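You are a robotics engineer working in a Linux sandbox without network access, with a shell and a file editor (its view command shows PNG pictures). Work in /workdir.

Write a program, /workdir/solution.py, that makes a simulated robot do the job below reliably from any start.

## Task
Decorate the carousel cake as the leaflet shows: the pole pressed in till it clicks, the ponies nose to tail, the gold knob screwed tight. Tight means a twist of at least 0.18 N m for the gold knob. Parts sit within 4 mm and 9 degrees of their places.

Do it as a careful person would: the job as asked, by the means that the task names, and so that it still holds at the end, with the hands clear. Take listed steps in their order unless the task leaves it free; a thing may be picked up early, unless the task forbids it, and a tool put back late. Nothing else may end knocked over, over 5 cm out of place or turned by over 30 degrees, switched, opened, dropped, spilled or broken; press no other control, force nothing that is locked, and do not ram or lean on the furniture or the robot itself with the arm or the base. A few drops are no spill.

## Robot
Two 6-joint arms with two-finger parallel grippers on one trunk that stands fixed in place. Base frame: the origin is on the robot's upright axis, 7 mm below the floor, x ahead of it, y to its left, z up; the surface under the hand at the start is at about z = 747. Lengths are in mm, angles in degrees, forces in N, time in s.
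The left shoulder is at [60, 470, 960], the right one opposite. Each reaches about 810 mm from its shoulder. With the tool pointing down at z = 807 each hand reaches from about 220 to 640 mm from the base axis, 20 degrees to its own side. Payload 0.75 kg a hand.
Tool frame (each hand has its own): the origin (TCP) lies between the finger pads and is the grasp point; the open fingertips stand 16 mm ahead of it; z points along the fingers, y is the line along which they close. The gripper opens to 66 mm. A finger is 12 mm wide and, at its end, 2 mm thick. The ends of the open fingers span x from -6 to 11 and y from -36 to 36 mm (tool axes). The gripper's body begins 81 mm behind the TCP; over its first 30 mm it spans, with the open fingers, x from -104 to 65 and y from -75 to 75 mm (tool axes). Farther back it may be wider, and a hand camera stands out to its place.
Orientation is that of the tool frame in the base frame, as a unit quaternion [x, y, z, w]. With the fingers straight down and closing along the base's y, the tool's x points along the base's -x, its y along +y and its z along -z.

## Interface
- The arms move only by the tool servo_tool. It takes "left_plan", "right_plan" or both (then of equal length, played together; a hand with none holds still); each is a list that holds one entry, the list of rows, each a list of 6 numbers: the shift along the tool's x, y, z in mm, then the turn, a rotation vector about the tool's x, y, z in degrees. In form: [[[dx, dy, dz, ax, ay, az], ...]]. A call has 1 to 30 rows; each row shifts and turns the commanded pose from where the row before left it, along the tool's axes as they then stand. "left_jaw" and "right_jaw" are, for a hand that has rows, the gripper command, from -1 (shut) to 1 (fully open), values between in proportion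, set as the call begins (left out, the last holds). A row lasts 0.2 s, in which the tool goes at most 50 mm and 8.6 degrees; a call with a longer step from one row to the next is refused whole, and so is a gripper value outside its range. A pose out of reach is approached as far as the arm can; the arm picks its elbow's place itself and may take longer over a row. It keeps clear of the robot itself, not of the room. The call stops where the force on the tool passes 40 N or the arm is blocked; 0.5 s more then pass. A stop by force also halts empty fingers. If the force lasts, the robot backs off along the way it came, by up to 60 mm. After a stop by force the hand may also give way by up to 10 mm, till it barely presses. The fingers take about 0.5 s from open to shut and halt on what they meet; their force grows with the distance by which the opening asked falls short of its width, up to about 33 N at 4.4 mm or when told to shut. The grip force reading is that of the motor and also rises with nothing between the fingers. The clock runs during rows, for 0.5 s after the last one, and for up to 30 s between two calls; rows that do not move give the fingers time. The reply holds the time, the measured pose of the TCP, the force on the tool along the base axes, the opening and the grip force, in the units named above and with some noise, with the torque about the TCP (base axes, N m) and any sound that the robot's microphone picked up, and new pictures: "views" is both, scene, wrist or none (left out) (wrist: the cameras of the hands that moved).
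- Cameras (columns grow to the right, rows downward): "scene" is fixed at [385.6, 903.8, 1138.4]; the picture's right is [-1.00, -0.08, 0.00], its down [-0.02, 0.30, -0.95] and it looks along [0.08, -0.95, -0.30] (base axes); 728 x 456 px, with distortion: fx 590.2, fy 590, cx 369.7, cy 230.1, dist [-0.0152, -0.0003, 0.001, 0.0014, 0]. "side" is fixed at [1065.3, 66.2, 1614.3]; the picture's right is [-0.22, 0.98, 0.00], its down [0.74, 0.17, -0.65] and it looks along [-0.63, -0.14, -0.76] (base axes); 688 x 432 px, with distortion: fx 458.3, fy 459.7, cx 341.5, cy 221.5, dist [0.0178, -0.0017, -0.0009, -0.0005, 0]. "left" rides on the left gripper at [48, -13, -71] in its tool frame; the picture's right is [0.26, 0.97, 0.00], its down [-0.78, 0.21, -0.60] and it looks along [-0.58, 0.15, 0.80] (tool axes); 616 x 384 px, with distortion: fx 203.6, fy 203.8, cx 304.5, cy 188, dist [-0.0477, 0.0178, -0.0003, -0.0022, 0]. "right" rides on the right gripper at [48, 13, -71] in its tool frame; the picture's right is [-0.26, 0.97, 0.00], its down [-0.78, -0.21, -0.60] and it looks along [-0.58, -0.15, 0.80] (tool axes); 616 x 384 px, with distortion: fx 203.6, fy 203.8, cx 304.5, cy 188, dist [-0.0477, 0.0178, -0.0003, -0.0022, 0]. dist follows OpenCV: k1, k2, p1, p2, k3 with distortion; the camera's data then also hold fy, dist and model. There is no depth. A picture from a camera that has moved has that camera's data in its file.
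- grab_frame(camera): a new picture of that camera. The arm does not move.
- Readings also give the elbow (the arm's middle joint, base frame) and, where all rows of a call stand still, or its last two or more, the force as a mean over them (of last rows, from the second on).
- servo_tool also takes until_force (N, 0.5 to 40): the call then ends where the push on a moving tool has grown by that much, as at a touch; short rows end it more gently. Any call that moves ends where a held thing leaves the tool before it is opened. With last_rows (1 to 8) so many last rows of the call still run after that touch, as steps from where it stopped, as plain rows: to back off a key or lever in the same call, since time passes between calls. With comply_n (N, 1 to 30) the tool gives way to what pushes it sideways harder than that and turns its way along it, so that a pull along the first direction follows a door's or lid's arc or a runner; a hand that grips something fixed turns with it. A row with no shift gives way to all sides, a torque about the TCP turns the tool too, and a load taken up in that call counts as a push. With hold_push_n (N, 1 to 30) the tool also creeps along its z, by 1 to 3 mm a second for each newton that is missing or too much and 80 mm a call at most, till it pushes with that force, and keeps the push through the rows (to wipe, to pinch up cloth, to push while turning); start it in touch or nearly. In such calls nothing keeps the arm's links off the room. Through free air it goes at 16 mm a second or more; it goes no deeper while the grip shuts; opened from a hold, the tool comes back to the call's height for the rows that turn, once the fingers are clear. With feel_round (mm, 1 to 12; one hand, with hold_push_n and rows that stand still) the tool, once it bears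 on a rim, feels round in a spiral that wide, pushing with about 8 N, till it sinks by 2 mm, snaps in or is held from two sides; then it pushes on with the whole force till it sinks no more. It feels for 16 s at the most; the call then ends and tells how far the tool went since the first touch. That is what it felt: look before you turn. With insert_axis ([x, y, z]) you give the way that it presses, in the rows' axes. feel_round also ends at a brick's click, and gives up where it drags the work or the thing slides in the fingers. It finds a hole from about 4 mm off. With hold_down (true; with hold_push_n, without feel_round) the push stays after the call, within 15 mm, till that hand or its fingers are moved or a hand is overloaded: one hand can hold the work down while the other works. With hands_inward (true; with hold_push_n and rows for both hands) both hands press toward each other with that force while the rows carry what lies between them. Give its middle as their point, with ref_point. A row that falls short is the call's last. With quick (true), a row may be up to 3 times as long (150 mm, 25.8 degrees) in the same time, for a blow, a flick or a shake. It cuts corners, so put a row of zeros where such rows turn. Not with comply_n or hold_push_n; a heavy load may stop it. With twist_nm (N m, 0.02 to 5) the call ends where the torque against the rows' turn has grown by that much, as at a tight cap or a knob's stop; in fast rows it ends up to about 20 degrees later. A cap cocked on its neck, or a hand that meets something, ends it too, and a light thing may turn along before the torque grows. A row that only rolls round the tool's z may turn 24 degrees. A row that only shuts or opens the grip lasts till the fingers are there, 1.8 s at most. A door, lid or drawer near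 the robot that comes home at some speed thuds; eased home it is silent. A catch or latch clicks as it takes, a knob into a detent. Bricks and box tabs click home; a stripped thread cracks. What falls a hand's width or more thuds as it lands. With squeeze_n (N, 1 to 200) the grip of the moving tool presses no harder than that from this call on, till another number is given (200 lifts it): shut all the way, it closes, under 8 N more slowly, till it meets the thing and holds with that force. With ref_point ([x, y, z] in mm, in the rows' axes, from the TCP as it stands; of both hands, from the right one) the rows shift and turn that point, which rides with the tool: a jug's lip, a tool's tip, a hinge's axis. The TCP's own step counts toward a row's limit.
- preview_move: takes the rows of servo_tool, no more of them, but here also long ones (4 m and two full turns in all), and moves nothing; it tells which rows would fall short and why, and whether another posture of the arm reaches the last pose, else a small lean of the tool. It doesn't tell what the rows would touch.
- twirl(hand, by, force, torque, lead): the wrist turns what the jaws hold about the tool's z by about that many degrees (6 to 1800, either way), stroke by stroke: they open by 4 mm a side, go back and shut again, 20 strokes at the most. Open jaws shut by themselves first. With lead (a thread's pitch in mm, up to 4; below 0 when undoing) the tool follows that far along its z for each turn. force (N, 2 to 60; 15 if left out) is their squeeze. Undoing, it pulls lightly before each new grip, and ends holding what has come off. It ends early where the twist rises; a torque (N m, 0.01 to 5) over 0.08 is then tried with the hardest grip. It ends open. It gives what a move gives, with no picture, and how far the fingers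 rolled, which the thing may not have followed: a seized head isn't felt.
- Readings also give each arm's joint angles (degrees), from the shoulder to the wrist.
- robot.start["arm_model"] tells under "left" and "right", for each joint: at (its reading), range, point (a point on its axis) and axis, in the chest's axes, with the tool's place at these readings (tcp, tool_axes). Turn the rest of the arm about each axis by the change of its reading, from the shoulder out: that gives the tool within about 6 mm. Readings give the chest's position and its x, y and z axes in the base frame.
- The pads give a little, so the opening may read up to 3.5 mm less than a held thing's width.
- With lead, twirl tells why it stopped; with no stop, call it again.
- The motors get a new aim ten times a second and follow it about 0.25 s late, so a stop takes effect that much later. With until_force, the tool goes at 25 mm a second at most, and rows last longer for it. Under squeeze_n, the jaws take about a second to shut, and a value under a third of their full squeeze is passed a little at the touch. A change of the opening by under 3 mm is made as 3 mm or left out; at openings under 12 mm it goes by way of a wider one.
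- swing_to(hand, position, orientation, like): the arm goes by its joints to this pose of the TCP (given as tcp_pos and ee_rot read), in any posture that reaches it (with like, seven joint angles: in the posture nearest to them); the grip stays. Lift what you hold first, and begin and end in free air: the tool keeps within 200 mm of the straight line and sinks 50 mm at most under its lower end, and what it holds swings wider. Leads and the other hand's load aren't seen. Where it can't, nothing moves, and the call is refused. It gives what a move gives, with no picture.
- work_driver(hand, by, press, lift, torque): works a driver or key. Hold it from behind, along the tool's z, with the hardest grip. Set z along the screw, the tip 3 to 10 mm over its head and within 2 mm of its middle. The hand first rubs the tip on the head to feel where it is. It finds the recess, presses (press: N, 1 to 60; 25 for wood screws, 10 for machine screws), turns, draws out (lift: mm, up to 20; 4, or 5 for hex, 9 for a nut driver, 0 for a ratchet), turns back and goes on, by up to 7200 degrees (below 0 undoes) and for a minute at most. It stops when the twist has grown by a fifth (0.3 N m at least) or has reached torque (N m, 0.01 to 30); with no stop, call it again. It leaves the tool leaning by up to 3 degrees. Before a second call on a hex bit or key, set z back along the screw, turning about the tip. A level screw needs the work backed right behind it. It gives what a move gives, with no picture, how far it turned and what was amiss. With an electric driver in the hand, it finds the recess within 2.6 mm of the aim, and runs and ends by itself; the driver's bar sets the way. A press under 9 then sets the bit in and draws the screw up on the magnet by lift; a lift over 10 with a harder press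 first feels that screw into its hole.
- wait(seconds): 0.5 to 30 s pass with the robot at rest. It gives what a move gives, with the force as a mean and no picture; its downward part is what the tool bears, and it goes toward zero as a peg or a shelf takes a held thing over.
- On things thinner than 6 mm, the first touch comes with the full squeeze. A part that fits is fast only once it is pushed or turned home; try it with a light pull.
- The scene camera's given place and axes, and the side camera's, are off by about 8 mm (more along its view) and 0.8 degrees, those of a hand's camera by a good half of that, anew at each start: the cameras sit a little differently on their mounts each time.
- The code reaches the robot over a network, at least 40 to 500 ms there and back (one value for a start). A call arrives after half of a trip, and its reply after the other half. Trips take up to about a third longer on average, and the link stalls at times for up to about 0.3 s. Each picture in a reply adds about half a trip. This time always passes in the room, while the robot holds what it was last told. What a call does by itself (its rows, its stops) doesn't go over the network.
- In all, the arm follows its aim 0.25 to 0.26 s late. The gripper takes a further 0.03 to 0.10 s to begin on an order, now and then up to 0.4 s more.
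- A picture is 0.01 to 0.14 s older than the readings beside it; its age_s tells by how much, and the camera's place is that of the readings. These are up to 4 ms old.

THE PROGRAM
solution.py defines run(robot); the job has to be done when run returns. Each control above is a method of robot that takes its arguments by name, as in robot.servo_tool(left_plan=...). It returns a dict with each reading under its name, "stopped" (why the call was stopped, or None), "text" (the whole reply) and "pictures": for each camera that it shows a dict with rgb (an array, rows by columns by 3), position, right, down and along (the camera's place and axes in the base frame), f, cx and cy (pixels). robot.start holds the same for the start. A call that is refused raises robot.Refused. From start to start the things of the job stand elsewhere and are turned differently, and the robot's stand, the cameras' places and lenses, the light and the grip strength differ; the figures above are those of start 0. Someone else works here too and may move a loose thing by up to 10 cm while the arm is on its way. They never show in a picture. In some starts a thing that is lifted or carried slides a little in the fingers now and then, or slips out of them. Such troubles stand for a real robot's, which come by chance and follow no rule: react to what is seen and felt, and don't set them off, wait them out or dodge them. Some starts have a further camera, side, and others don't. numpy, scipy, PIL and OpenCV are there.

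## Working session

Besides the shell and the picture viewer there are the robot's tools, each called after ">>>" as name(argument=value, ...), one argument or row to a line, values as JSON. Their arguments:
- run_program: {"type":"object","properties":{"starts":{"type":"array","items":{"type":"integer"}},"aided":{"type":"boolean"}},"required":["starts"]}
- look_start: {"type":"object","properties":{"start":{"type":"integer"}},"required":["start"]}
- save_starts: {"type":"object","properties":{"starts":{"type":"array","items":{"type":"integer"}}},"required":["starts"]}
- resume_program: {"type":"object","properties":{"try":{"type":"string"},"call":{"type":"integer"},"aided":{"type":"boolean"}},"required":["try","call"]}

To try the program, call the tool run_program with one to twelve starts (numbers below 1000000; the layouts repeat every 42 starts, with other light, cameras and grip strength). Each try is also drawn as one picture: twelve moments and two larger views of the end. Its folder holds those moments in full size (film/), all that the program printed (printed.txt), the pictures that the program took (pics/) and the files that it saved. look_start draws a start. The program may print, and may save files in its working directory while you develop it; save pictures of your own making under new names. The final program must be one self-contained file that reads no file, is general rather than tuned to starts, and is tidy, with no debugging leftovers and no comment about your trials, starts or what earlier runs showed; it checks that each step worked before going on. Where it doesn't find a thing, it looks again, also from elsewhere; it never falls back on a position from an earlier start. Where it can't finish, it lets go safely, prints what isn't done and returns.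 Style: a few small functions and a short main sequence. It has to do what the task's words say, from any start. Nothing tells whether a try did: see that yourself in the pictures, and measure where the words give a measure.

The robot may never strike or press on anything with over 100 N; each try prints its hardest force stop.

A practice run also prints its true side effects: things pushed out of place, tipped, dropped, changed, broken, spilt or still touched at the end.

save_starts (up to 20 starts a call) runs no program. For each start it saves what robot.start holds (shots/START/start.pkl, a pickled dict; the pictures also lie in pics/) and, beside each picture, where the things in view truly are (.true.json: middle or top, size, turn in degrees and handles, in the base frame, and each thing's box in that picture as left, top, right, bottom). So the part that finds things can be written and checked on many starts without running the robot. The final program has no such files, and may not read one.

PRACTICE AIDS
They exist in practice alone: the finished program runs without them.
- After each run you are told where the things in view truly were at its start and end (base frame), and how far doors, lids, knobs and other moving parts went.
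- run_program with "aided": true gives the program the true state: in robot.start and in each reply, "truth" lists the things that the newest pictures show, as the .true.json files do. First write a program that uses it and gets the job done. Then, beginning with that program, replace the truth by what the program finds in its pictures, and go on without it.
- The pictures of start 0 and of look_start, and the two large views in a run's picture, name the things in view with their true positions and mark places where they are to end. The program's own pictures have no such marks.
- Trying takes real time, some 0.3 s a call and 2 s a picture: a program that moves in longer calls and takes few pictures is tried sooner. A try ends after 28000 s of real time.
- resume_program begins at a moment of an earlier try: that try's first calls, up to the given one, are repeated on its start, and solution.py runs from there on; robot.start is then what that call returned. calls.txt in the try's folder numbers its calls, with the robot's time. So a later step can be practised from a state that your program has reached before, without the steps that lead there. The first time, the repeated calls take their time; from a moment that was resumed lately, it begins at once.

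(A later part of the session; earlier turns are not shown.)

```bash
cd /workdir && cat src/d_arm.py src/f_scene.py; cat dev/hook.py dev/replay.py
```

```text
# ---------------------------------------------------------------- one arm

HOME = np.array([0.0, -25, 115, 0, 75, 0])
JOINT_STIFFNESS = np.array([150, 265, 227, 15, 37, 12])
# How far off the camera's mount (6), the shoulder's mount (6), the joints' zeros (6) and their sag (4) may be.
FAULT_SPREAD = np.array([6, 6, 10, 0.6, 0.6, 0.6, 1.5, 1.5, 1.5, 0.3, 0.3, 0.01, 1, 1, 1, 3, 3, 3, 0.5, 0.5, 0.5, 0.5])


class Trouble(Exception):
    """A step did not work."""


def joint_error(faults, joints):
    _, lift, bend, roll, pitch, _ = np.moveaxis(joints, -1, 0)
    forearm = sin(lift + bend)
    loads = [sin(lift + 11) + 0.6 * forearm - 1.2, forearm - 1, forearm * sin(roll) * sin(pitch),
             forearm * cos(roll) * cos(pitch) + cos(lift + bend) * sin(pitch)]
    error = np.zeros_like(joints) + faults[12:18]
    error[..., 1:5] += faults[18:] * np.stack(loads, -1)
    return error


def joint_play(joints):
    """How far friction makes each joint trail its command."""
    return np.array([0.25, 0.18 + 0.3 * (sin(joints[1] + 11) + sin(joints[1] + joints[2])), 0.27, 0.05, 0.05, 0.05])


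def leverage(joints):
    """How far the tool goes along each axis for a degree of each joint."""
    places = link_poses(joints + np.eye(7, 6) * 0.01)[1][:, :3, 3]
    return (places[:6] - places[6]).T / 0.01


def stretch(start, end, length, angle):
    """Even steps of the joints, in none of which the tool goes or turns farther than that."""
    poses = link_poses(np.linspace(start, end, 9))[1]
    rows = np.array([to_row(inv(a) @ b) for a, b in zip(poses, poses[1:])])
    steps = 8 * max(norm(rows[:, :3], axis=1).max() / length, norm(rows[:, 3:], axis=1).max() / angle)
    return list(np.linspace(start, end, int(steps) + 2)[1:])


class Arm:
    """Moves one arm in true joint angles, allowing for the faults of its readings and the play in its joints."""

    def __init__(self, robot, name, side):
        self.robot, self.name, self.side = robot, name, side
        self.shoulder, self.tips, self.faults = shift(60, 470 * side, 960), np.eye(4), 0 * FAULT_SPREAD
        self.held, self.grip = None, None   # the thing in the hand, and its pose in the tool's frame
        self.snags = []                     # the tool's poses at which it has been stopped
        self.note(robot.start)
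        self.command, self.heard = self.reading, ""
        self.mount = inv(self.shoulder @ link_poses(self.reading)[1]) @ camera_pose(robot.start["pictures"][name])

    def note(self, reply):
        joints = np.delete(reply[f"{self.name}_joint angles"], 2) * [-self.side, 1, 1, -self.side, 1, -self.side]
        rounding = reply[f"{self.name}_tcp_pos"] - (self.shoulder @ link_poses(joints)[1])[:3, 3]
        self.reading = joints + np.linalg.pinv(leverage(joints)) @ rounding
        self.opening, self.reply = reply[f"{self.name}_grip_width"], reply

    def camera_at(self, reading, faults):
        flange = link_poses(reading + joint_error(faults, reading))[1]
        return self.shoulder @ from_row(faults[6:]) @ flange @ self.mount @ from_row(faults)

    @property
    def stand(self):
        return self.shoulder @ from_row(self.faults[6:])

    @property
    def joints(self):
        return self.reading + joint_error(self.faults, self.reading)

    @property
    def tool(self):
        return self.tool_at(self.joints)

    def tool_at(self, joints):
        return self.stand @ link_poses(joints)[1] @ self.tips

    def solve(self, tools):
        return solve_joints(inv(self.stand) @ tools @ inv(self.tips))

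    def solve_nearest(self, tool, reach=603):
        return solve_joints(within_reach(inv(self.stand) @ tool @ inv(self.tips), reach))

    def bodies(self, joints, opening, camera=True):
        return [(hand_shape(round(opening), self.side * camera), self.tool_at(joints)),
                (FOREARM_SHAPE, self.stand @ link_poses(joints)[0])]

    def send(self, rows, **options):
        for first in range(0, len(rows), 30):
            plan = [np.round(rows[first:first + 30], 4).tolist()]
            self.note(self.robot.servo_tool(**{f"{self.name}_plan": plan}, **options))
            self.heard += self.reply.get("heard", "")
            stop = self.reply["stopped"] or "fell short" * ("out of reach" in self.reply["text"])
            if "torque" in stop:
                self.command = self.reading
                return
            if stop:
                self.give_up(stop)

    def give_up(self, reason):
        self.command = self.reading
        self.snags.append(self.tool)
        raise Trouble(f"the {self.name} arm {reason}")

    def follow(self, path, push=0.0, toward=-UP, **options):
        """Go through these joint angles, the command leading each joint by its play and by a push (N).

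        Without a push the tool is taken to be in free air, and what it misses its aim by is made up for later.
        """
        path = np.vstack([self.reading, path - joint_error(self.faults, np.array(path))])
        give = push * np.degrees(np.degrees(toward @ leverage(path[-1]) / 1000) / JOINT_STIFFNESS)
        commands = [self.command]
        for joints, step in zip(path[1:], np.diff(path, axis=0)):
            commands += stretch(commands[-1], joints + give + joint_play(joints) * np.clip(step / 0.1, -1, 1), 48, 8.3)
        poses = link_poses(commands)[1]
        self.send([to_row(inv(a) @ b) for a, b in zip(poses, poses[1:])], **options)
        if not self.reply["stopped"]:
            self.command = commands[-1] - (0 if push else 0.5) * np.clip(path[-1] - self.reading, -1, 1)

    def sweep(self, waypoints, **options):
        """Go by the joints from waypoint to waypoint, slowing down at each."""
        path = [self.joints]
        for joints in waypoints:
            path += stretch(path[-1], joints, 38, 7)
            path.insert(-1, 0.25 * path[-2] + 0.75 * joints)
        self.follow(path[1:], **options)

    def glide(self, goal, step=15.0, **options):
        """Take the tool straight to a pose."""
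        row = to_row(inv(self.tool) @ goal)
        shares = np.linspace(0, 1, int(max(norm(row[:3]), 2.5 * norm(row[3:])) / step) + 2)[1:]
        self.follow([self.solve_nearest(between(self.tool, goal, share)) for share in shares], **options)

    def settle(self, goal, tolerance, point=(0, 0, 0)):
        """Correct the tool's pose in free air till that point of it is where the goal would have it."""
        for attempt in range(7):
            error = norm((apply(goal, point) - apply(self.tool, point)) * [1, 1, 0.5])
            if error < tolerance:
                break
            if error > 15 and attempt > 2:
                self.give_up("is held back")
            self.glide(goal)

    def jaw(self, opening):
        return {f"{self.name}_jaw": float(np.clip(opening / 33 - 1, -1, 1))}

    def snap(self):
        picture = self.robot.grab_frame(camera=self.name)["pictures"][self.name]
        self.reading = solve_joints(within_reach(inv(self.shoulder) @ camera_pose(picture) @ inv(self.mount), 605.5))
        return View(picture, self.camera_at(self.reading, self.faults), self.bodies(self.joints, self.opening, False))


# ---------------------------------------------------------------- finding the things

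GRID = 4.0
CLEARLY_SEEN, FAINTLY_SEEN = 0.58, 0.3
REDNESS = np.array([0, 1, -1])
WORK_AREA = (170, -820), (960, 680)


@dataclass(eq=False)
class Thing:
    kind: Kind
    pose: np.ndarray
    base: "Thing" = None    # what it stands in or on
    height: float = 0.0     # at which its foot rests there
    lost: bool = False
    done: bool = False

    @property
    def place(self):
        return self.pose[:3, 3]

    def is_at(self, pose):
        """Whether it stands there, however it is turned. A thing that goes in deep is centred by its place."""
        error = inv(pose) @ self.pose
        return norm(error[:3, 3]) < (7 if self.kind.depth > 5 else 3.5) and tilt_of(error) < 12

    def turn_to(self, pose):
        """The least turn after which it looks as it would at that pose."""
        return wrap(yaw_of(inv(self.pose) @ pose), self.kind.period or 1)

    def pose_like(self, pose):
        """Of the poses at which it looks as it does now, the one nearest to that pose."""
        return self.pose @ turn("z", yaw_of(inv(self.pose) @ pose) - self.turn_to(pose))


class Mosaic:
    """The views laid together from above: how much each spot at a height over the table has a colour."""

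    def __init__(self, views, known, table, low, high):
        self.masks, self.layers = {view: view.uncovered(known) for view in views}, {}
        self.grid = np.dstack(np.meshgrid(*map(np.arange, low, high, (GRID, GRID)), table, indexing="ij"))

    def layer(self, height, colour):
        if (height, colour) not in self.layers:
            total, count = 0.0, 0.7
            for view, mask in self.masks.items():
                pixels = view.project(self.grid + height * UP).astype(np.float32)
                tones = view.tones(pixels)
                weight = cv2.remap(mask, pixels, None, cv2.INTER_NEAREST) * (1 - likeness(tones, COLOUR["hand"]))
                total, count = total + weight * likeness(tones, colour) ** 2, count + weight
            self.layers[height, colour] = total / count
        return self.layers[height, colour]

    def match(self, shape, pose):
        """For each spot, how much more the shape's colours show within its outline than round it."""
        points, colours = shape.top_view(pose, GRID)
        met, rise = np.isfinite(points[..., 2]), 8 * (1 + shape.radius // 100)
        distance, nearest = ndimage.distance_transform_edt(~met, return_indices=True)
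        heights, colours = np.round(points[..., 2][tuple(nearest)] / rise) * rise, colours[tuple(nearest)]
        marks, halo = met & (colours != COLOUR["unknown"]), ~met & (distance < 3.5)
        kernel = (marks / marks.sum() - halo / halo.sum()).astype(np.float32)
        return sum(cv2.filter2D(self.layer(height, colour), -1, kernel * (heights == height) * (colours == colour))
                   for height, colour in set(zip(heights[marks], colours[marks])))

    def candidates(self, shape, postures, count):
        """The likeliest poses of the shape."""
        scores = np.array([self.match(shape, pose) for pose in postures])
        best = scores.max(0)
        for _ in range(count):
            i, j = np.unravel_index(best.argmax(), best.shape)
            yield shift(*self.grid[i, j]) @ postures[scores[:, i, j].argmax()]
            best[norm(self.grid - self.grid[i, j], axis=-1) < 20] = 0

    def table_spots(self):
        """Points on the table top, well inside its edges."""
        patches = ndimage.label(ndimage.binary_opening(self.layer(0, COLOUR["table"]) > 0.4, iterations=2))[0]
        cells = np.argwhere(patches.T == np.bincount(patches[patches > 0]).argmax())
        top = cv2.fillConvexPoly(np.zeros(patches.shape, np.uint8), cv2.convexHull(cells.astype(np.int32)), 1)
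        return self.grid[::3, ::3][ndimage.binary_erosion(top, iterations=8)[::3, ::3]]


def postures(kind):
    """The ways in which a thing may stand on the table, and those in which it may lie there."""
    standing = [] if kind in HOLES else [np.eye(4)]
    rolls = (90, -90)[:1 + bool(kind.period)] if kind.grips and not kind.wide else ()
    lying = [shift(z=kind.shape.size[1] / 2) @ turn("x", roll) for roll in rolls]
    step = min(30, 900 / kind.shape.radius) + 3
    return ([turn("z", yaw) @ pose for pose in standing for yaw in np.arange(0, kind.period or 1, step)],
            [turn("z", yaw) @ pose for pose in lying for yaw in np.arange(0, 360, step / 2)])


class Scene:
    """Where the arms, the table and the things on it are."""

    def __init__(self, arms):
        self.arms, self.ground, self.table, self.spots = arms, Thing(PLINTH, np.eye(4)), 742.0, None
        self.things = [self.ground] + [Thing(kind, np.eye(4), lost=True) for kind in KIT]

    def __getitem__(self, kind):
        return next(thing for thing in self.things if thing.kind is kind)

    def on(self, base):
        return [thing for thing in self.things if thing.base is base]

    def bodies(self, *but):
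        return [(thing.kind.shape, thing.pose) for thing in self.things if not thing.lost and thing not in but]

    def other(self, arm):
        return self.arms[arm is self.arms[0]]

    def cloud(self, *but):
        return np.concatenate([apply(pose, shape.cloud) for shape, pose in self.bodies(*but)])

    def look(self, arm):
        view, other = arm.snap(), self.other(arm)
        view.blockers += other.bodies(other.joints, other.opening)
        if arm.held:
            self.move(arm.held, arm.tool @ arm.grip)
        return view

    def locate(self, thing, views, spread, frame=None):
        """Correct a thing's pose from the views, if need be by a wider search. False if they do not show it."""
        start, others, needed = thing.pose, self.bodies(thing), FAINTLY_SEEN
        for spin, scale in [(spin, 1) for spin in (0, *thing.kind.spins)] + [(0, 2.5)]:
            if scale == 1 or needed < CLEARLY_SEEN + 0.1:
                pose, seen = fit_shape(thing.kind.shape, start @ turn("z", spin), np.multiply(spread, scale), views,
                                       others, self.table, frame)
                if seen > needed:
                    self.move(thing, pose)
                    needed = seen + 0.1
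        return needed > FAINTLY_SEEN

    def move(self, thing, pose):
        """Give a thing a new pose; what stands on it goes along."""
        for other in self.on(thing):
            self.move(other, pose @ inv(thing.pose) @ other.pose)
        thing.pose = pose

    def put(self, thing, base, seat):
        """Note that a thing is at this pose in the frame of its base."""
        self.move(thing, base.pose @ seat)
        thing.base, thing.height, thing.lost = base, base.height + seat[2, 3], False

    def vacant(self, thing, pose):
        middle = apply(pose, thing.kind.shape.middle)
        return all(norm(apply(other, shape.middle) - middle) > 12 for shape, other in self.bodies(thing))

    def best_fit(self, thing, poses, spread, views):
        """The best of the fits that begin at these poses; None unless the views bear it out."""
        fits = [fit_shape(thing.kind.shape, pose, spread, views, self.bodies(thing), self.table)
                for pose in poses if self.vacant(thing, pose)]
        fits = [(pose, seen) for pose, seen in fits
                if seen > CLEARLY_SEEN and self.vacant(thing, pose) and right_tint(thing.kind, pose, views)]
        return max(fits, key=lambda fit: fit[1])[0] if fits else None

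    def try_poses(self, thing, base, poses, spread, views):
        pose = self.best_fit(thing, poses, spread, views) if thing.lost else None
        if pose is not None:
            self.put(thing, base, inv(base.pose) @ pose)


def right_tint(kind, pose, views):
    """False for a pony at whose pose the views show sugar of the other colour."""
    if kind not in PONIES:
        return True
    points = apply(pose, [[(-11, 0, 41), (8, 0, 38), (11, 0, 49), (15, 0, 55)]])
    tones = np.concatenate([view.tones(view.project(points))[view.shows(view.project(points))] for view in views])
    pink = np.average(tones @ REDNESS, weights=likeness(tones, COLOUR["sugar"]) ** 2) > 0.12
    return pink == (kind is PINK_PONY)


def search_holes(scene, thing, views):
    spread = [1.5, 1.5, 1, 2.5, 2.5, 20 * bool(thing.kind.period)]
    for kind, holes in HOLES[thing.kind].items():
        for hole in holes:
            poses = [scene[kind].pose @ upright(hole, yaw + 30) for yaw in np.arange(0, thing.kind.period or 1, 60)]
            scene.try_poses(thing, scene[kind], poses, spread, views)


def search_table(scene, thing, views):
    kind, mosaic = thing.kind, Mosaic(views, scene.bodies(), scene.table, *WORK_AREA)
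    spreads = [5, 5, 8 if kind is CAKE else 1.5, 0, 0, 5 * bool(kind.period)], [5, 5, 1.5, 3, 3, 5]
    for poses, spread in zip(postures(kind), spreads):
        if thing.lost and poses:
            scene.try_poses(thing, scene.ground, mosaic.candidates(kind.shape, poses, 6), spread, views)


def presence(scene, meringue, places, views):
    """For each place on the board, the share of the sights of it that show the meringue's colour."""
    colours = [meringue.kind.shape.colours[0], COLOUR["board"], COLOUR["ring"], COLOUR["table"]]
    points, votes, count = places[:, None] + circle(4, 10, 5), 1, 2
    for view in views:
        pixels, behind = view.project(points), trace(view, scene.bodies(meringue), points.reshape(-1, 3), scene.table)[1]
        clear = view.shows(pixels) & np.isin(behind, colours[1:]).reshape(len(places), -1)
        nearest = np.argmin([colour_misfit(view.tones(pixels), colour) for colour in colours], axis=0)
        votes, count = votes + (clear & (nearest == 0)).sum(1), count + clear.sum(1)
    return votes / count


def search_board(scene, meringue, views):
    cake, seats = scene[CAKE], np.concatenate([circle(radius, BOARD, 180) for radius in range(110, 140, 4)])
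    seats = seats[KDTree(scene.cloud(cake)).query(apply(cake.pose, seats))[0] > 14]
    shares = presence(scene, meringue, apply(cake.pose, seats), views)
    if shares.max() > 0.7:
        near = norm(seats - seats[shares.argmax()], axis=1) < 20
        scene.put(meringue, cake, shift(*np.average(seats, axis=0, weights=near * shares ** 4)))


def search_cake(scene, views):
    """Find the cake, keeping its rings' numbers, and take the table's height from it."""
    cake, before = scene[CAKE], scene[CAKE].pose
    search_table(scene, cake, views)
    if not cake.lost:
        scene.move(cake, cake.pose_like(before))
        scene.table = cake.place[2]
        scene.spots = Mosaic(views, [], scene.table, *WORK_AREA).table_spots()


def search(scene, views):
    """Look in the views for the things that are lost. Gives those that still are."""
    if scene[CAKE].lost:
        search_cake(scene, views)
    for thing in scene.things:
        if thing.lost and thing.base not in (None, scene.ground) and thing.kind not in MERINGUES:
            scene.try_poses(thing, thing.base, [thing.pose @ turn("z", spin) for spin in (0, *thing.kind.spins)],
                            [1.5, 1.5, 1, 1.2, 1.2, 4 * bool(thing.kind.period)], views)
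        if thing.lost and thing.kind in HOLES:
            search_holes(scene, thing, views)
        if thing.lost and thing.kind in MERINGUES and not scene[CAKE].lost:
            search_board(scene, thing, views)
        if thing.lost and thing.kind is not CAKE:
            search_table(scene, thing, views)
    return [thing for thing in scene.things if thing.lost]


def saddle_misfit(scene, pose, views):
    """With the deck at this pose, how badly the red saddles of the ponies set on it agree with the views."""
    scene.move(scene[DECK], pose)
    bodies = scene.bodies(*[pony for pony in scene.on(scene[DECK]) if not pony.done])
    region, misfit = np.mgrid[-9:9:3, -9:10:3, 39:50:5].reshape(3, -1).T, 0
    points = np.array([apply(pose @ seat, region) for seat in PONY_SEATS])
    for view in views:
        pixels, colours = view.project(points), trace(view, bodies, points.reshape(-1, 3), scene.table)[1]
        seen, expected = (np.sqrt((red & view.shows(pixels)).sum(1) + 1) for red in
                          (view.tones(pixels) @ REDNESS > 0.4, colours.reshape(6, -1) == COLOUR["red"]))
        misfit += (np.where(seen < expected, 1, 0.08) * (seen - expected) ** 2).sum()   # other things are red too
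    return misfit


def follow_deck(scene, views):
    """See by the ponies on it whether the deck has spun on by whole sockets."""
    start = scene[DECK].pose
    spin = min(range(-180, 180, 60),
               key=lambda angle: saddle_misfit(scene, start @ turn("z", angle), views) + np.sqrt(abs(angle) / 2))
    scene.move(scene[DECK], start @ turn("z", spin))


import pickle,time,os,sys
np.set_printoptions(precision=2,suppress=True,linewidth=200)
LOG=open('log.txt','w',buffering=1);T0=time.time();CALLS=[0];PANELS=[]
KINDS={k.name:k for k in list(globals().values()) if isinstance(k,Kind)}
_SW=swivel;_RUN=run;SEEN=[];TRUE=[[]];DY=[0]
def truth(p,d):
    for x in TRUE[0]:
        if norm(np.array(x['centre'])[:2]-p[:2])<d: log('    TRUTH',x['name'],np.array(x['centre']),x['yaw'],x['tilt'])
def log(*a): print('[%d]'%CALLS[0],*a,file=LOG)
class Proxy:
    def __init__(s,robot): s.r=robot;s.start=robot.start;s.Refused=robot.Refused
    def __getattr__(s,name):
        def call(**kw):
            r=getattr(s.r,name)(**kw);CALLS[0]+=1
            extra={k:v for k,v in r.items() if k not in s.start and 'mean force' not in k and 'allow a turn' not in k and k not in('taken','truth','stops so far')}
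            if extra or r['stopped']: log('REPLY',name,extra,r['stopped'])
            if r.get('truth'):
                TRUE[0]=r['truth'];y=[int(x['yaw']) for x in r['truth'] if 'deck' in x['name'] and 830<x['centre'][2]<872]
                if y and abs(wrap(y[0]-DY[0]))>2: log('DECK truly',y[0]);DY[0]=y[0]
            return r
        return call
def save_state(scene,**more):
    T=scene.things;ix=lambda t:None if t is None else T.index(t)
    pickle.dump(dict(calls=CALLS[0],table=scene.table,things=[(t.kind.name,t.pose,ix(t.base)) for t in T],done=[t.done for t in T],height=[t.height for t in T],more=more,extra={k:v for k,v in vars(scene).items() if k not in('arms','things','table','views','ground')},arms=[(a.faults,a.tips,a.command,a.mount,ix(a.held),a.grip) for a in scene.arms]),open(f'state_{CALLS[0]}.pkl','wb'));log('STATE saved','%.0fs'%(time.time()-T0))
def load_state(robot,f):
    D=pickle.load(open(f,'rb'));st=dict(robot.r.wait(seconds=.5));st['pictures']=pickle.load(open('/workdir/shots/0/start.pkl','rb'))['pictures'];robot.start=st
    scene=Scene([Arm(robot,'left',1),Arm(robot,'right',-1)]);scene.table=D['table'];CALLS[0]=D['calls']+1;vars(scene).update(D['extra'])
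    T=scene.things=[Thing(KINDS[n],p) for n,p,_ in D['things']]
    for t,(_,_,b) in zip(T,D['things']): t.base=None if b is None else T[b]
    for a,x in zip(scene.arms,D['arms']): a.faults,a.tips,a.command,a.mount,h,a.grip=x;a.command=a.command+a.reading*(a.command[2]<10);a.held=None if h is None else T[h]
    for t,d in zip(T,D.get('done',[])): t.done=d
    for t,d in zip(T,D.get('height',[t.place[2] for t in T])): t.height=d
    scene.ground=T[0];return scene
def overlay(view,body,others,table,label,size=300):
    s,p=body;o=Outline(view,s,p,others,table);px=view.project(apply(p,s.points));px=np.clip(px,0,view.rgb.shape[1::-1])
    c=(px.min(0)+px.max(0))/2;half=np.ptp(px,axis=0).max()/2+14;k=size/2/half
    im=cv2.warpAffine(view.rgb[...,::-1],np.array([[-k,0,size/2+k*c[0]],[0,-k,size/2+k*c[1]]]),(size,size),flags=cv2.INTER_CUBIC)
    if len(o.points):
        off,cl,_=o.measure(p,2)
        for a,ok in zip(o.pixels(p),(cl>.15)&(abs(off)<1.3)): cv2.circle(im,tuple(((size/2-k*(a-c))*4).round().astype(int)),3,(0,255,0) if ok else (255,0,255),-1,cv2.LINE_AA,2)
    cv2.putText(im,label,(3,14),0,.45,(0,0,0),3);cv2.putText(im,label,(3,14),0,.45,(0,255,255));return im
def _locate(self,thing,views,spread,frame=None):
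    before=thing.pose;others=self.bodies(thing);snap=[(t.kind.name,t.pose) for t in self.things];SEEN.clear();ok=_L(self,thing,views,spread,frame);pose,seen=thing.pose if ok else LAST[0][0],max(SEEN)
    log('  locate',thing.kind.name,len(views),'seen %.2f'%seen,'' if ok else 'FAILED','d',(pose-before)[:3,3],'dtilt %.1f'%tilt_of(inv(before)@pose),'at',pose[:3,3],'tilt %.1f yaw %.1f'%(tilt_of(pose),yaw_of(pose)))
    os.makedirs('fit',exist_ok=True);n=f'fit/{CALLS[0]:04d}_{len(os.listdir("fit")):04d}'
    for k,v in enumerate(views[:2]*(len(views)<4)): cv2.imwrite(f'{n}_{k}.jpg',overlay(v,(thing.kind.shape,pose),others,self.table,'%d %s %.2f'%(CALLS[0],thing.kind.name,seen)))
    pickle.dump((snap,self.things.index(thing),[getattr(v,'n',None) for v in views],spread,frame,self.table),open(n+'.pkl','wb'))
    return ok
_L=Scene.locate;Scene.locate=_locate;LAST=[0];_F=fit_shape
def fit_shape(*a): LAST[0]=_F(*a);SEEN.append(LAST[0][1]);return LAST[0]
_K=Scene.look
def _look(self,arm):
    v=_K(self,arm);v.n=CALLS[0];os.makedirs('view',exist_ok=True);o=self.other(arm)
    cv2.imwrite(f'view/{v.n:04d}.png',v.rgb[::-1,::-1,::-1]);pickle.dump((v.focus,v.centre,v.lens,v.pose,[p for _,p in v.blockers],arm.opening,o.opening,o.side),open(f'view/{v.n:04d}.pkl','wb'));return v
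Scene.look=_look

def wrap_fn(name,after):
    f=globals()[name]
    def g(*a,**k):
        r=f(*a,**k);after(r,*a,**k);return r
    g.__name__=name;globals()[name]=g
wrap_fn('best_moves',lambda r,S,t,st,g:log('PLAN',t.kind.name,len(st),'cost %.1f'%r[0],r[1][0].name,'lean %.0f h %.0f'%(180-tilt_of(r[1][1]),apply(r[1][1],PAD)[2]),'from',t.place.round(),'to',r[1][2].kind.name,r[1][3][:3,3].round(),'turn %.0f'%yaw_of(inv(t.pose)@r[1][3])))
wrap_fn('bring',lambda r,S,t,b,s,*a,**k:(log('DONE',t.kind.name,to_row(inv(b.pose@s)@t.pose)),save_state(S)))
wrap_fn('slide_cake',lambda r,S,*a:(log('CAKE at',S[CAKE].place),save_state(S)))
wrap_fn('grasp',lambda r,a,t:log('  grasp opening',a.opening))
wrap_fn('move',lambda r,S,a,t,g,b,p,f:log('  moved',t.kind.name,to_row(inv(p)@t.pose)))
def _settle(self,goal,tol,point=(0,0,0)):
    c=CALLS[0];IN[0]=1;_S(self,goal,tol,point);IN[0]=0;log('  settle',tol,'calls',CALLS[0]-c,'err',apply(self.tool,point)-apply(goal,point))
_S=Arm.settle;Arm.settle=_settle;IN=[0]
def _glide(self,goal,*a,**k):
    _G(self,goal,*a,**k);p=self.grip[:3,3] if self.held else PAD
    if not IN[0]: log('  glide',k,'err',apply(self.tool,p)-apply(goal,p),'F',self.reply[self.name+'_force'],'open',self.opening)
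_G=Arm.glide;Arm.glide=_glide
def _try(self,thing,*a):
    SEEN.clear();r=_BF(self,thing,*a)
    if SEEN: log('FOUND' if thing.lost else '  follow',thing.kind.name,np.sort(SEEN)[::-1][:2],*(('none',) if r is None else (r[:3,3],'tilt %.1f yaw %.1f'%(tilt_of(r),yaw_of(r)))))
    return r
_BF=Scene.best_fit;Scene.best_fit=_try
def _trouble(self,msg): log('TROUBLE',msg);Exception.__init__(self,msg)
Trouble.__init__=_trouble
wrap_fn('find_parts',lambda r,S:save_state(S))
wrap_fn('look_round',lambda r,S:save_state(S))
wrap_fn('screw_knob',lambda r,S:save_state(S));wrap_fn('tighten_knob',lambda r,S:save_state(S))
wrap_fn('follow_deck',lambda r,S,v:log('  deck yaw %.1f'%yaw_of(S[DECK].pose)))
wrap_fn('longest_stroke',lambda r,*a:log('STROKE',r[0].name,'lean %.0f'%(180-tilt_of(r[1])),r[2]))
wrap_fn('turn_knob',lambda r,S,*a:log('  stroke',a[0].__name__,r))
def pony_errors():
    g=lambda n:[t for t in TRUE[0] if n in t['name']];E={}
    for d in g('deck'):
        for t in g('pony'):
            r=np.subtract(t['centre'],d['centre']);a=atan2(r[1],r[0]);k=a-wrap(a-d['yaw'],60);E[round((k-d['yaw'])/60)%6]='%.0f'%wrap(t['yaw']-k-90)
    return ','.join(E.get(k,'.') for k in range(6))
wrap_fn('canopy_turn',lambda r,S,a:log('  canopy turned %.1f'%r,pony_errors()))
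def swivel(arm,pose,angle,*a,**o):
    p=arm.tool@arm.grip;_SW(arm,pose,angle,*a,**o);log('  swivel %.0f of %.0f'%(yaw_of(inv(p)@arm.tool@arm.grip),angle),'T',arm.reply[arm.name+'_wrist_torque'][2],arm.opening)
def run(robot):
    import resource
    try: _RUN(Proxy(robot))
    finally: pickle.dump(TRUE[0],open('truth_end.pkl','wb'));log('END %.0fs cpu %.0f mem %d'%(time.time()-T0,time.process_time(),resource.getrusage(0).ru_maxrss/1000))
import sys,os;sys.path.insert(0,'/workdir')
from dev.lib import *
import dev.lib as L
KINDS={k.name:k for k in vars(L).values() if isinstance(k,Kind)}
def rundir(r): return glob.glob(f'/workdir/runs/{r}')[0]
def view(run,n):
    f,c,lens,pose,B,o1,o2,side=pickle.load(open(f'{run}/view/{n:04d}.pkl','rb'));rgb=np.ascontiguousarray(cv2.imread(f'{run}/view/{n:04d}.png')[::-1,::-1,::-1])
    return View(dict(rgb=rgb,f=f[0],fy=f[1],cx=c[0]+.5,cy=c[1]+.5,dist=lens),pose,zip([hand_shape(round(o1)),FOREARM_SHAPE,hand_shape(round(o2),side),FOREARM_SHAPE],B))
src=open('/workdir/dev/hook.py').read();exec(src[src.index('def overlay'):src.index('def _locate')])
class R_: pass
r_=R_();r_.start=pickle.load(open('/workdir/shots/0/start.pkl','rb'))
def state(run,n):
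    f=max((f for f in glob.glob(run+'/state_*.pkl') if int(f.split('_')[-1][:-4])<=n),key=lambda f:int(f.split('_')[-1][:-4]));D=pickle.load(open(f,'rb'))
    S=Scene([Arm(r_,'left',1),Arm(r_,'right',-1)]);S.table=D['table'];vars(S).update(D['extra']);T=S.things=[Thing(KINDS[n],p) for n,p,_ in D['things']];S.ground=T[0]
    for t,(_,_,b),d,h in zip(T,D['things'],D['done'],D.get('height',[t.place[2] for t in T])): t.base=None if b is None else T[b];t.done=d;t.height=h
    for a,x in zip(S.arms,D['arms']): a.faults,a.tips,a.command,a.mount,h,a.grip=x;a.reading=a.command
    return S
def at_fit(run,n,k=0):
    S=state(run,n);snap,i,V,spread,frame,S.table=pickle.load(open(sorted(glob.glob(f'{run}/fit/{n:04d}_????.pkl'))[k],'rb'))
    for t,(_,p) in zip(S.things,snap): t.pose=p
    return S,S.things[i],[view(run,v) for v in V],spread,frame
```

```bash
cd /workdir && awk '$2>1080 && $2<1260' runs/074_start31/calls.txt | tr '\n' ';' | sed 's/servo_tool/S/g; s/grab_frame/G/g; s/ s / /g'; echo; cat runs/074_start31/pics/600_*.json 2>/dev/null | head -30
```

```text
521 1080.8 S;522 1081.8 S;523 1083.5 S;524 1084.9 S;525 1087.2 S;526 1088.3 S;527 1090.5 S;528 1091.5 S;529 1093.7 S;530 1096.0 S;531 1098.5 S;532 1099.5 S;533 1101.8 S;534 1102.8 S;535 1103.8 S;536 1104.9 S;537 1105.9 S;538 1107.2 S;539 1109.2 S;540 1109.5 G;541 1117.0 S;542 1120.7 S;543 1121.0 G;544 1122.6 S;545 1123.9 S;546 1125.1 S;547 1126.9 S;548 1134.1 S;549 1134.5 G;550 1135.9 S;551 1136.9 S;552 1138.0 S;553 1139.0 S;554 1140.1 S;555 1141.1 S;556 1142.2 S;557 1144.0 S;558 1145.6 S;559 1147.6 S;560 1149.8 S;561 1152.1 S;562 1154.5 S;563 1156.8 S;564 1158.0 S;565 1160.1 S;566 1160.4 G;567 1169.4 S;568 1169.7 G;569 1171.2 S;570 1172.2 S;571 1173.4 S;572 1174.4 S;573 1176.0 S;574 1177.8 S;575 1184.9 S;576 1185.9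 S;577 1187.0 S;578 1188.0 S;579 1188.3 G;580 1190.0 S;581 1191.0 S;582 1192.0 S;583 1193.1 S;584 1194.2 S;585 1195.2 S;586 1196.2 S;587 1198.0 S;588 1199.4 S;589 1199.7 G;590 1202.1 S;591 1204.2 S;592 1204.5 G;593 1212.5 S;594 1217.6 S;595 1218.0 G;596 1219.5 S;597 1220.8 S;598 1222.1 S;599 1223.9 S;600 1230.7 S;601 1231.8 S;602 1232.1 G;603 1234.1 S;604 1235.2 S;605 1236.2 S;606 1237.3 S;607 1238.5 S;608 1240.4 S;609 1241.5 S;610 1242.8 S;611 1243.1 G;612 1245.0 S;613 1247.0 S;614 1247.3 G;615 1254.1 S;616 1258.4 S;617 1258.8 G;
```

```bash
cd /workdir && ls runs/074_start31/pics/*.png | sed 's/.*\///' | awk -F_ '$1>470 && $1<600' | tr '\n' ' '; cat > tmp/sheet.py <<'E'
import sys,glob,cv2,numpy as np
run,a,b=sys.argv[1],int(sys.argv[2]),int(sys.argv[3])
F=sorted([f for f in glob.glob(f'/workdir/runs/{run}/pics/*.png') if a<=int(f.split('/')[-1].split('_')[0])<=b],key=lambda f:int(f.split('/')[-1].split('_')[0]))
I=[]
for f in F:
    im=np.ascontiguousarray(cv2.imread(f)[::-1,::-1]);cv2.putText(im,f.split('/')[-1],(5,20),0,.7,(0,255,255),2);I.append(im)
while len(I)%3: I.append(0*I[0])
cv2.imwrite('/workdir/tmp/a.png',np.vstack([np.hstack(I[i:i+3]) for i in range(0,len(I),3)]))
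E
python tmp/sheet.py 074_start31 538 570
```

```text
476_right.png 486_right.png 489_left.png 491_left.png 493_left.png 495_left.png 497_left.png 500_left.png 502_left.png 504_left.png 506_left.png 508_left.png 511_right.png 513_right.png 515_right.png 517_right.png 519_right.png 521_right.png 523_right.png 526_right.png 528_right.png 530_right.png 534_left.png 546_left.png 556_left.png 558_left.png 560_left.png 562_left.png 571_left.png 593_left.png 596_right.png 
```

View /workdir/tmp/a.png

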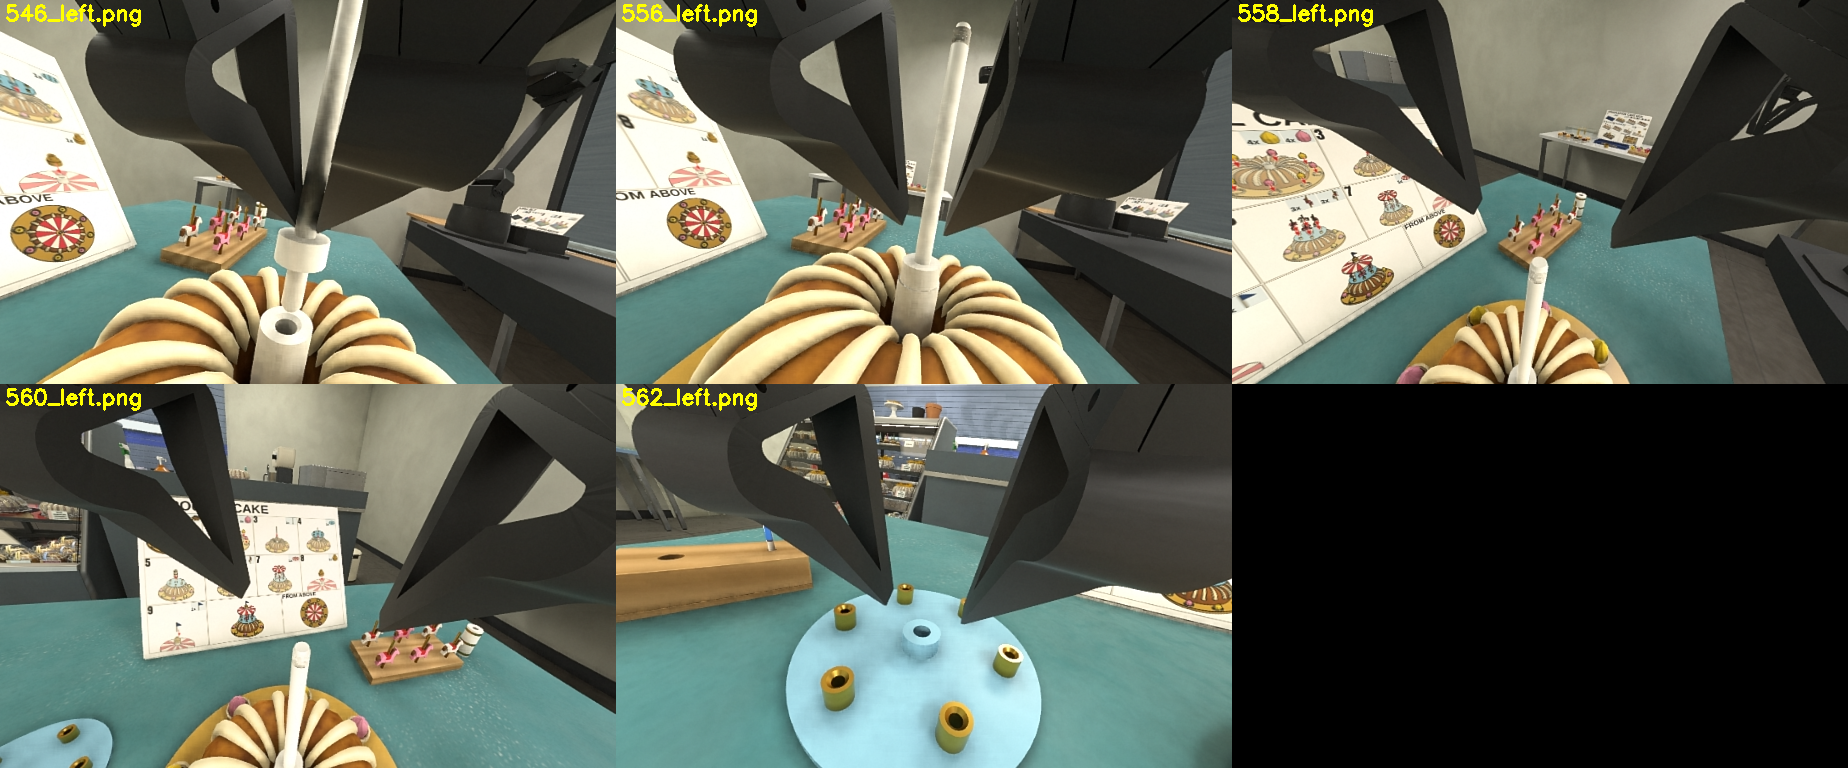

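```bash
cd /workdir && python tmp/sheet.py 074_start31 593 632
```

```text
(no output)
```

View /workdir/tmp/a.png

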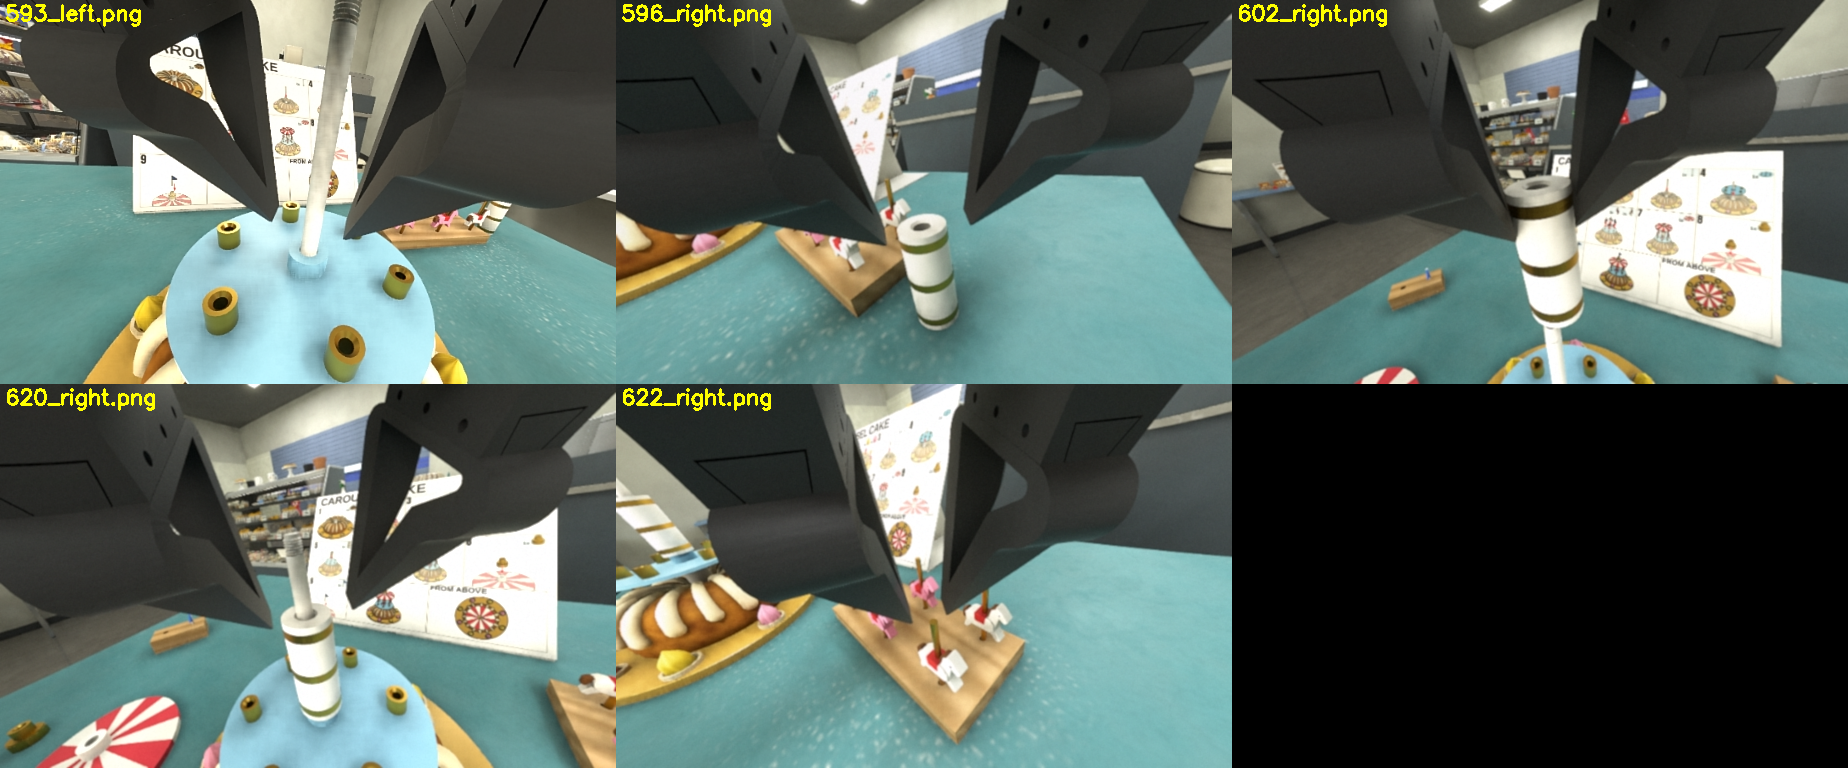

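```bash
cd /workdir && python tmp/sheet.py 074_start31 623 720 && python -c "
import cv2;im=cv2.imread('tmp/a.png');print(im.shape);cv2.imwrite('tmp/a.png',cv2.resize(im,None,fx=.75,fy=.75,interpolation=cv2.INTER_AREA))"
```

```text
(2304, 1848, 3)
```

View /workdir/tmp/a.png

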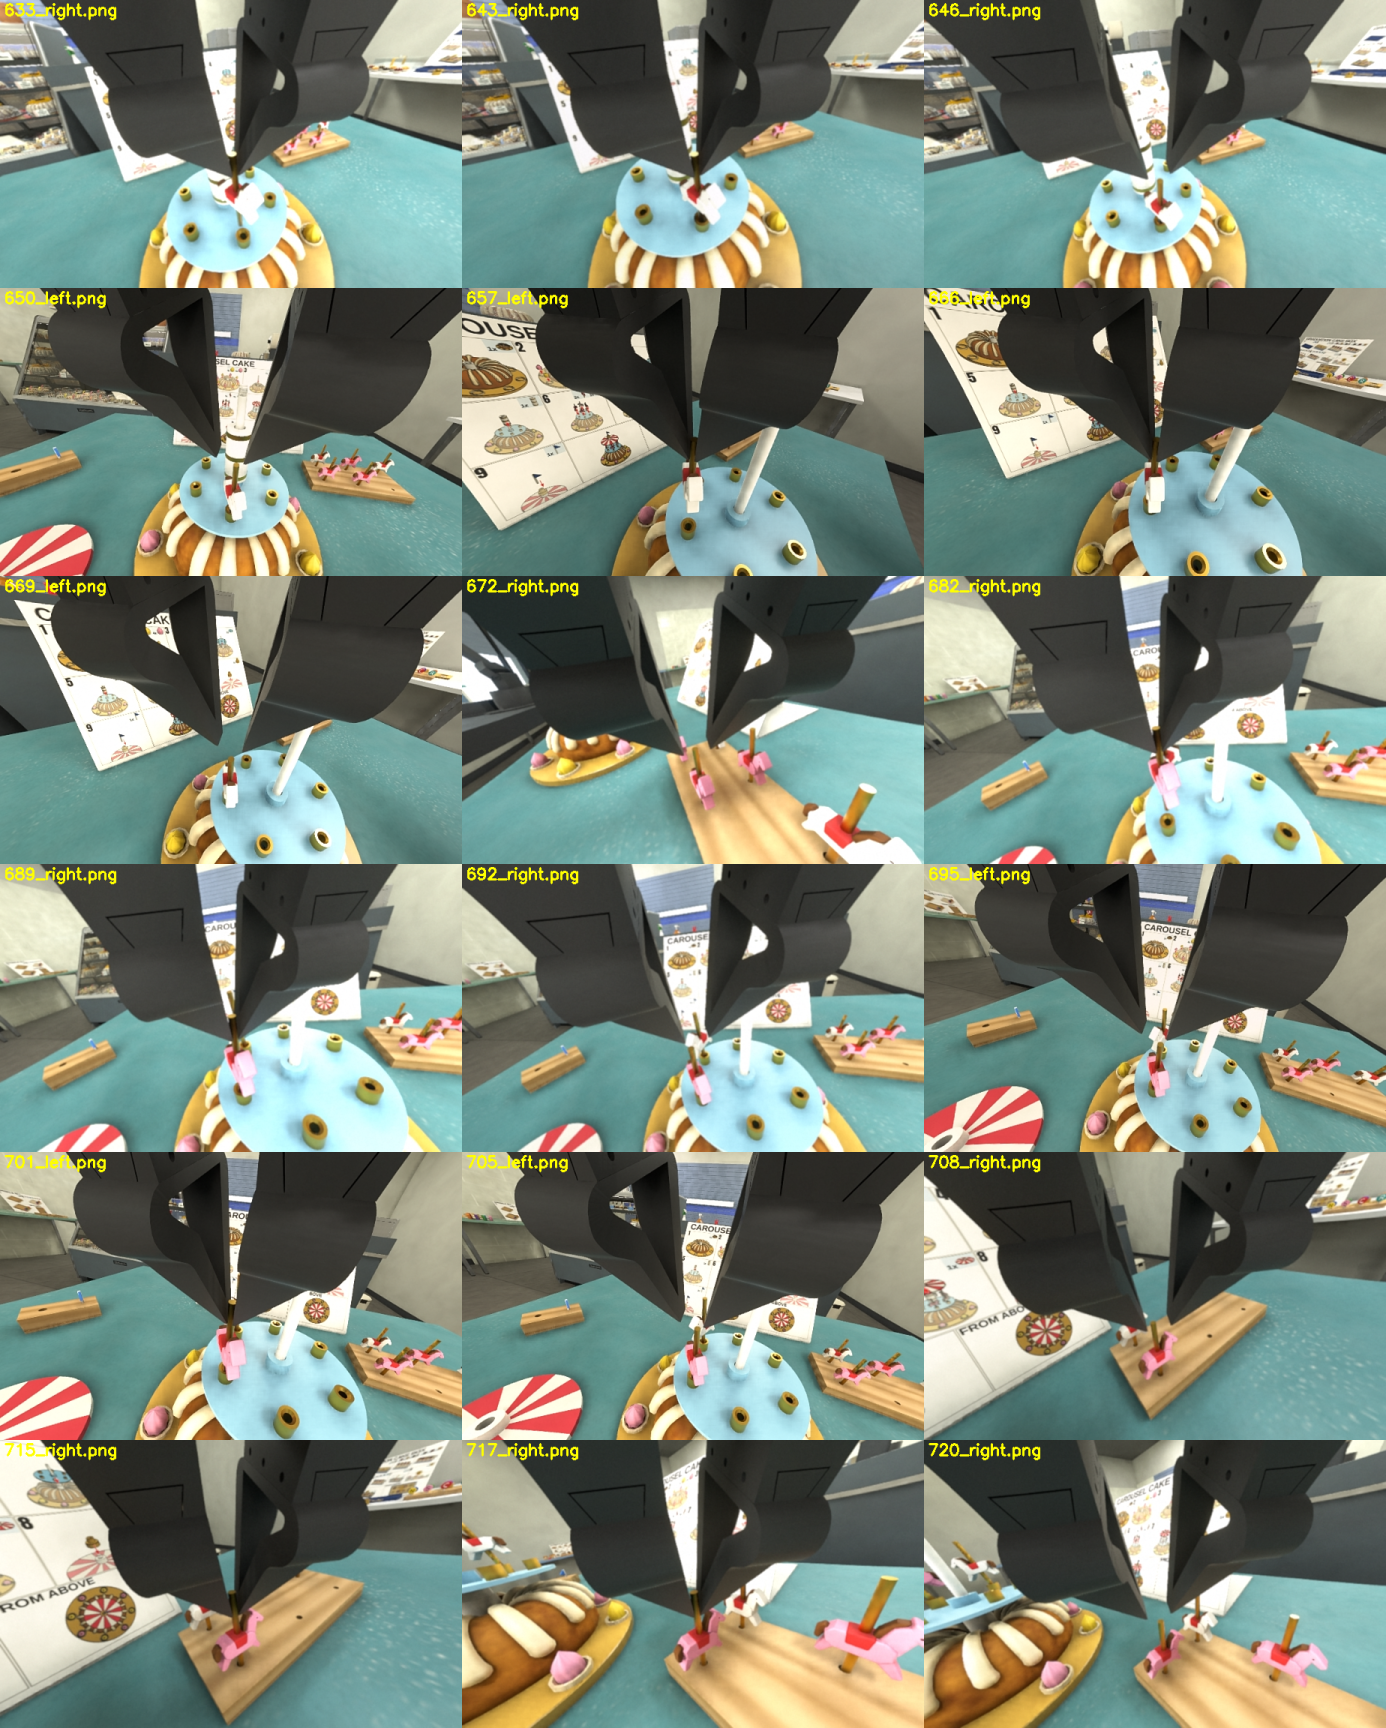

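```bash
cd /workdir && python - <<'E'
import glob,json
C=[l.split() for l in open('runs/074_start31/calls.txt')]
G=[c for c in C if c[3]=='grab_frame']
P=sorted([f for f in glob.glob('runs/074_start31/pics/*.png') if not f.split('/')[-1].startswith('000')],key=lambda f:int(f.split('/')[-1].split('_')[0]))
print(len(G),len(P),len(C))
for g,p in zip(G,P):
    n=int(p.split('/')[-1].split('_')[0])
    if 590<n<680: print(g,p)
print(open('runs/074_start31/pics/650_left.json').read())
print(open('runs/074_start31/pics/657_left.json').read())
E
tail -3 runs/074_start31/calls.txt; ls runs/074_start31/film; python -c "
import cv2,numpy as np
I=[cv2.resize(cv2.imread(f'/workdir/runs/074_start31/pics/{n}.png')[::-1,::-1],None,fx=1.5,fy=1.5) for n in ('650_left','657_left')];cv2.imwrite('/workdir/tmp/a.png',np.hstack(I))"
```

```text
388 388 1571
['540', '1109.5', 's', 'grab_frame'] runs/074_start31/pics/593_left.png
['543', '1121.0', 's', 'grab_frame'] runs/074_start31/pics/596_right.png
['549', '1134.5', 's', 'grab_frame'] runs/074_start31/pics/602_right.png
['566', '1160.4', 's', 'grab_frame'] runs/074_start31/pics/620_right.png
['568', '1169.7', 's', 'grab_frame'] runs/074_start31/pics/622_right.png
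['579', '1188.3', 's', 'grab_frame'] runs/074_start31/pics/633_right.png
['589', '1199.7', 's', 'grab_frame'] runs/074_start31/pics/643_right.png
['592', '1204.5', 's', 'grab_frame'] runs/074_start31/pics/646_right.png
['595', '1218.0', 's', 'grab_frame'] runs/074_start31/pics/650_left.png
['602', '1232.1', 's', 'grab_frame'] runs/074_start31/pics/657_left.png
['611', '1243.1', 's', 'grab_frame'] runs/074_start31/pics/666_left.png
['614', '1247.3', 's', 'grab_frame'] runs/074_start31/pics/669_left.png
['617', '1258.8', 's', 'grab_frame'] runs/074_start31/pics/672_right.png
{"position": [308.0, 0.2, 1007.8], "right": [-0.1856, 0.9813, -0.0518], "down": [0.4888, 0.1378, 0.8615], "along": [0.8524, 0.1346, -0.5052], "f": 203.6, "cx": 304.5, "cy": 188.0, "fy": 203.8, "dist": [-0.0477, 0.0178, -0.0003, -0.0022, 0], "model": "radial", "age_s": 0.127}
{"position": [438.1, 112.2, 1009.0], "right": [0.6494, 0.7466, -0.1443], "down": [0.5071, -0.2838, 0.8138], "along": [0.5666, -0.6017, -0.5629], "f": 203.6, "cx": 304.5, "cy": 188.0, "fy": 203.8, "dist": [-0.0477, 0.0178, -0.0003, -0.0022, 0], "model": "radial", "age_s": 0.133}
1569 3097.7 s servo_tool
1570 3098.0 s grab_frame
1571 3119.6 s servo_tool
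00_0s.png
01_52s.png
02_174s.png
03_277s.png
04_428s.png
05_839s.png
06_1039s.png
07_1423s.png
08_1753s.png
09_2158s.png
10_2944s.png
11_3120s.png
```

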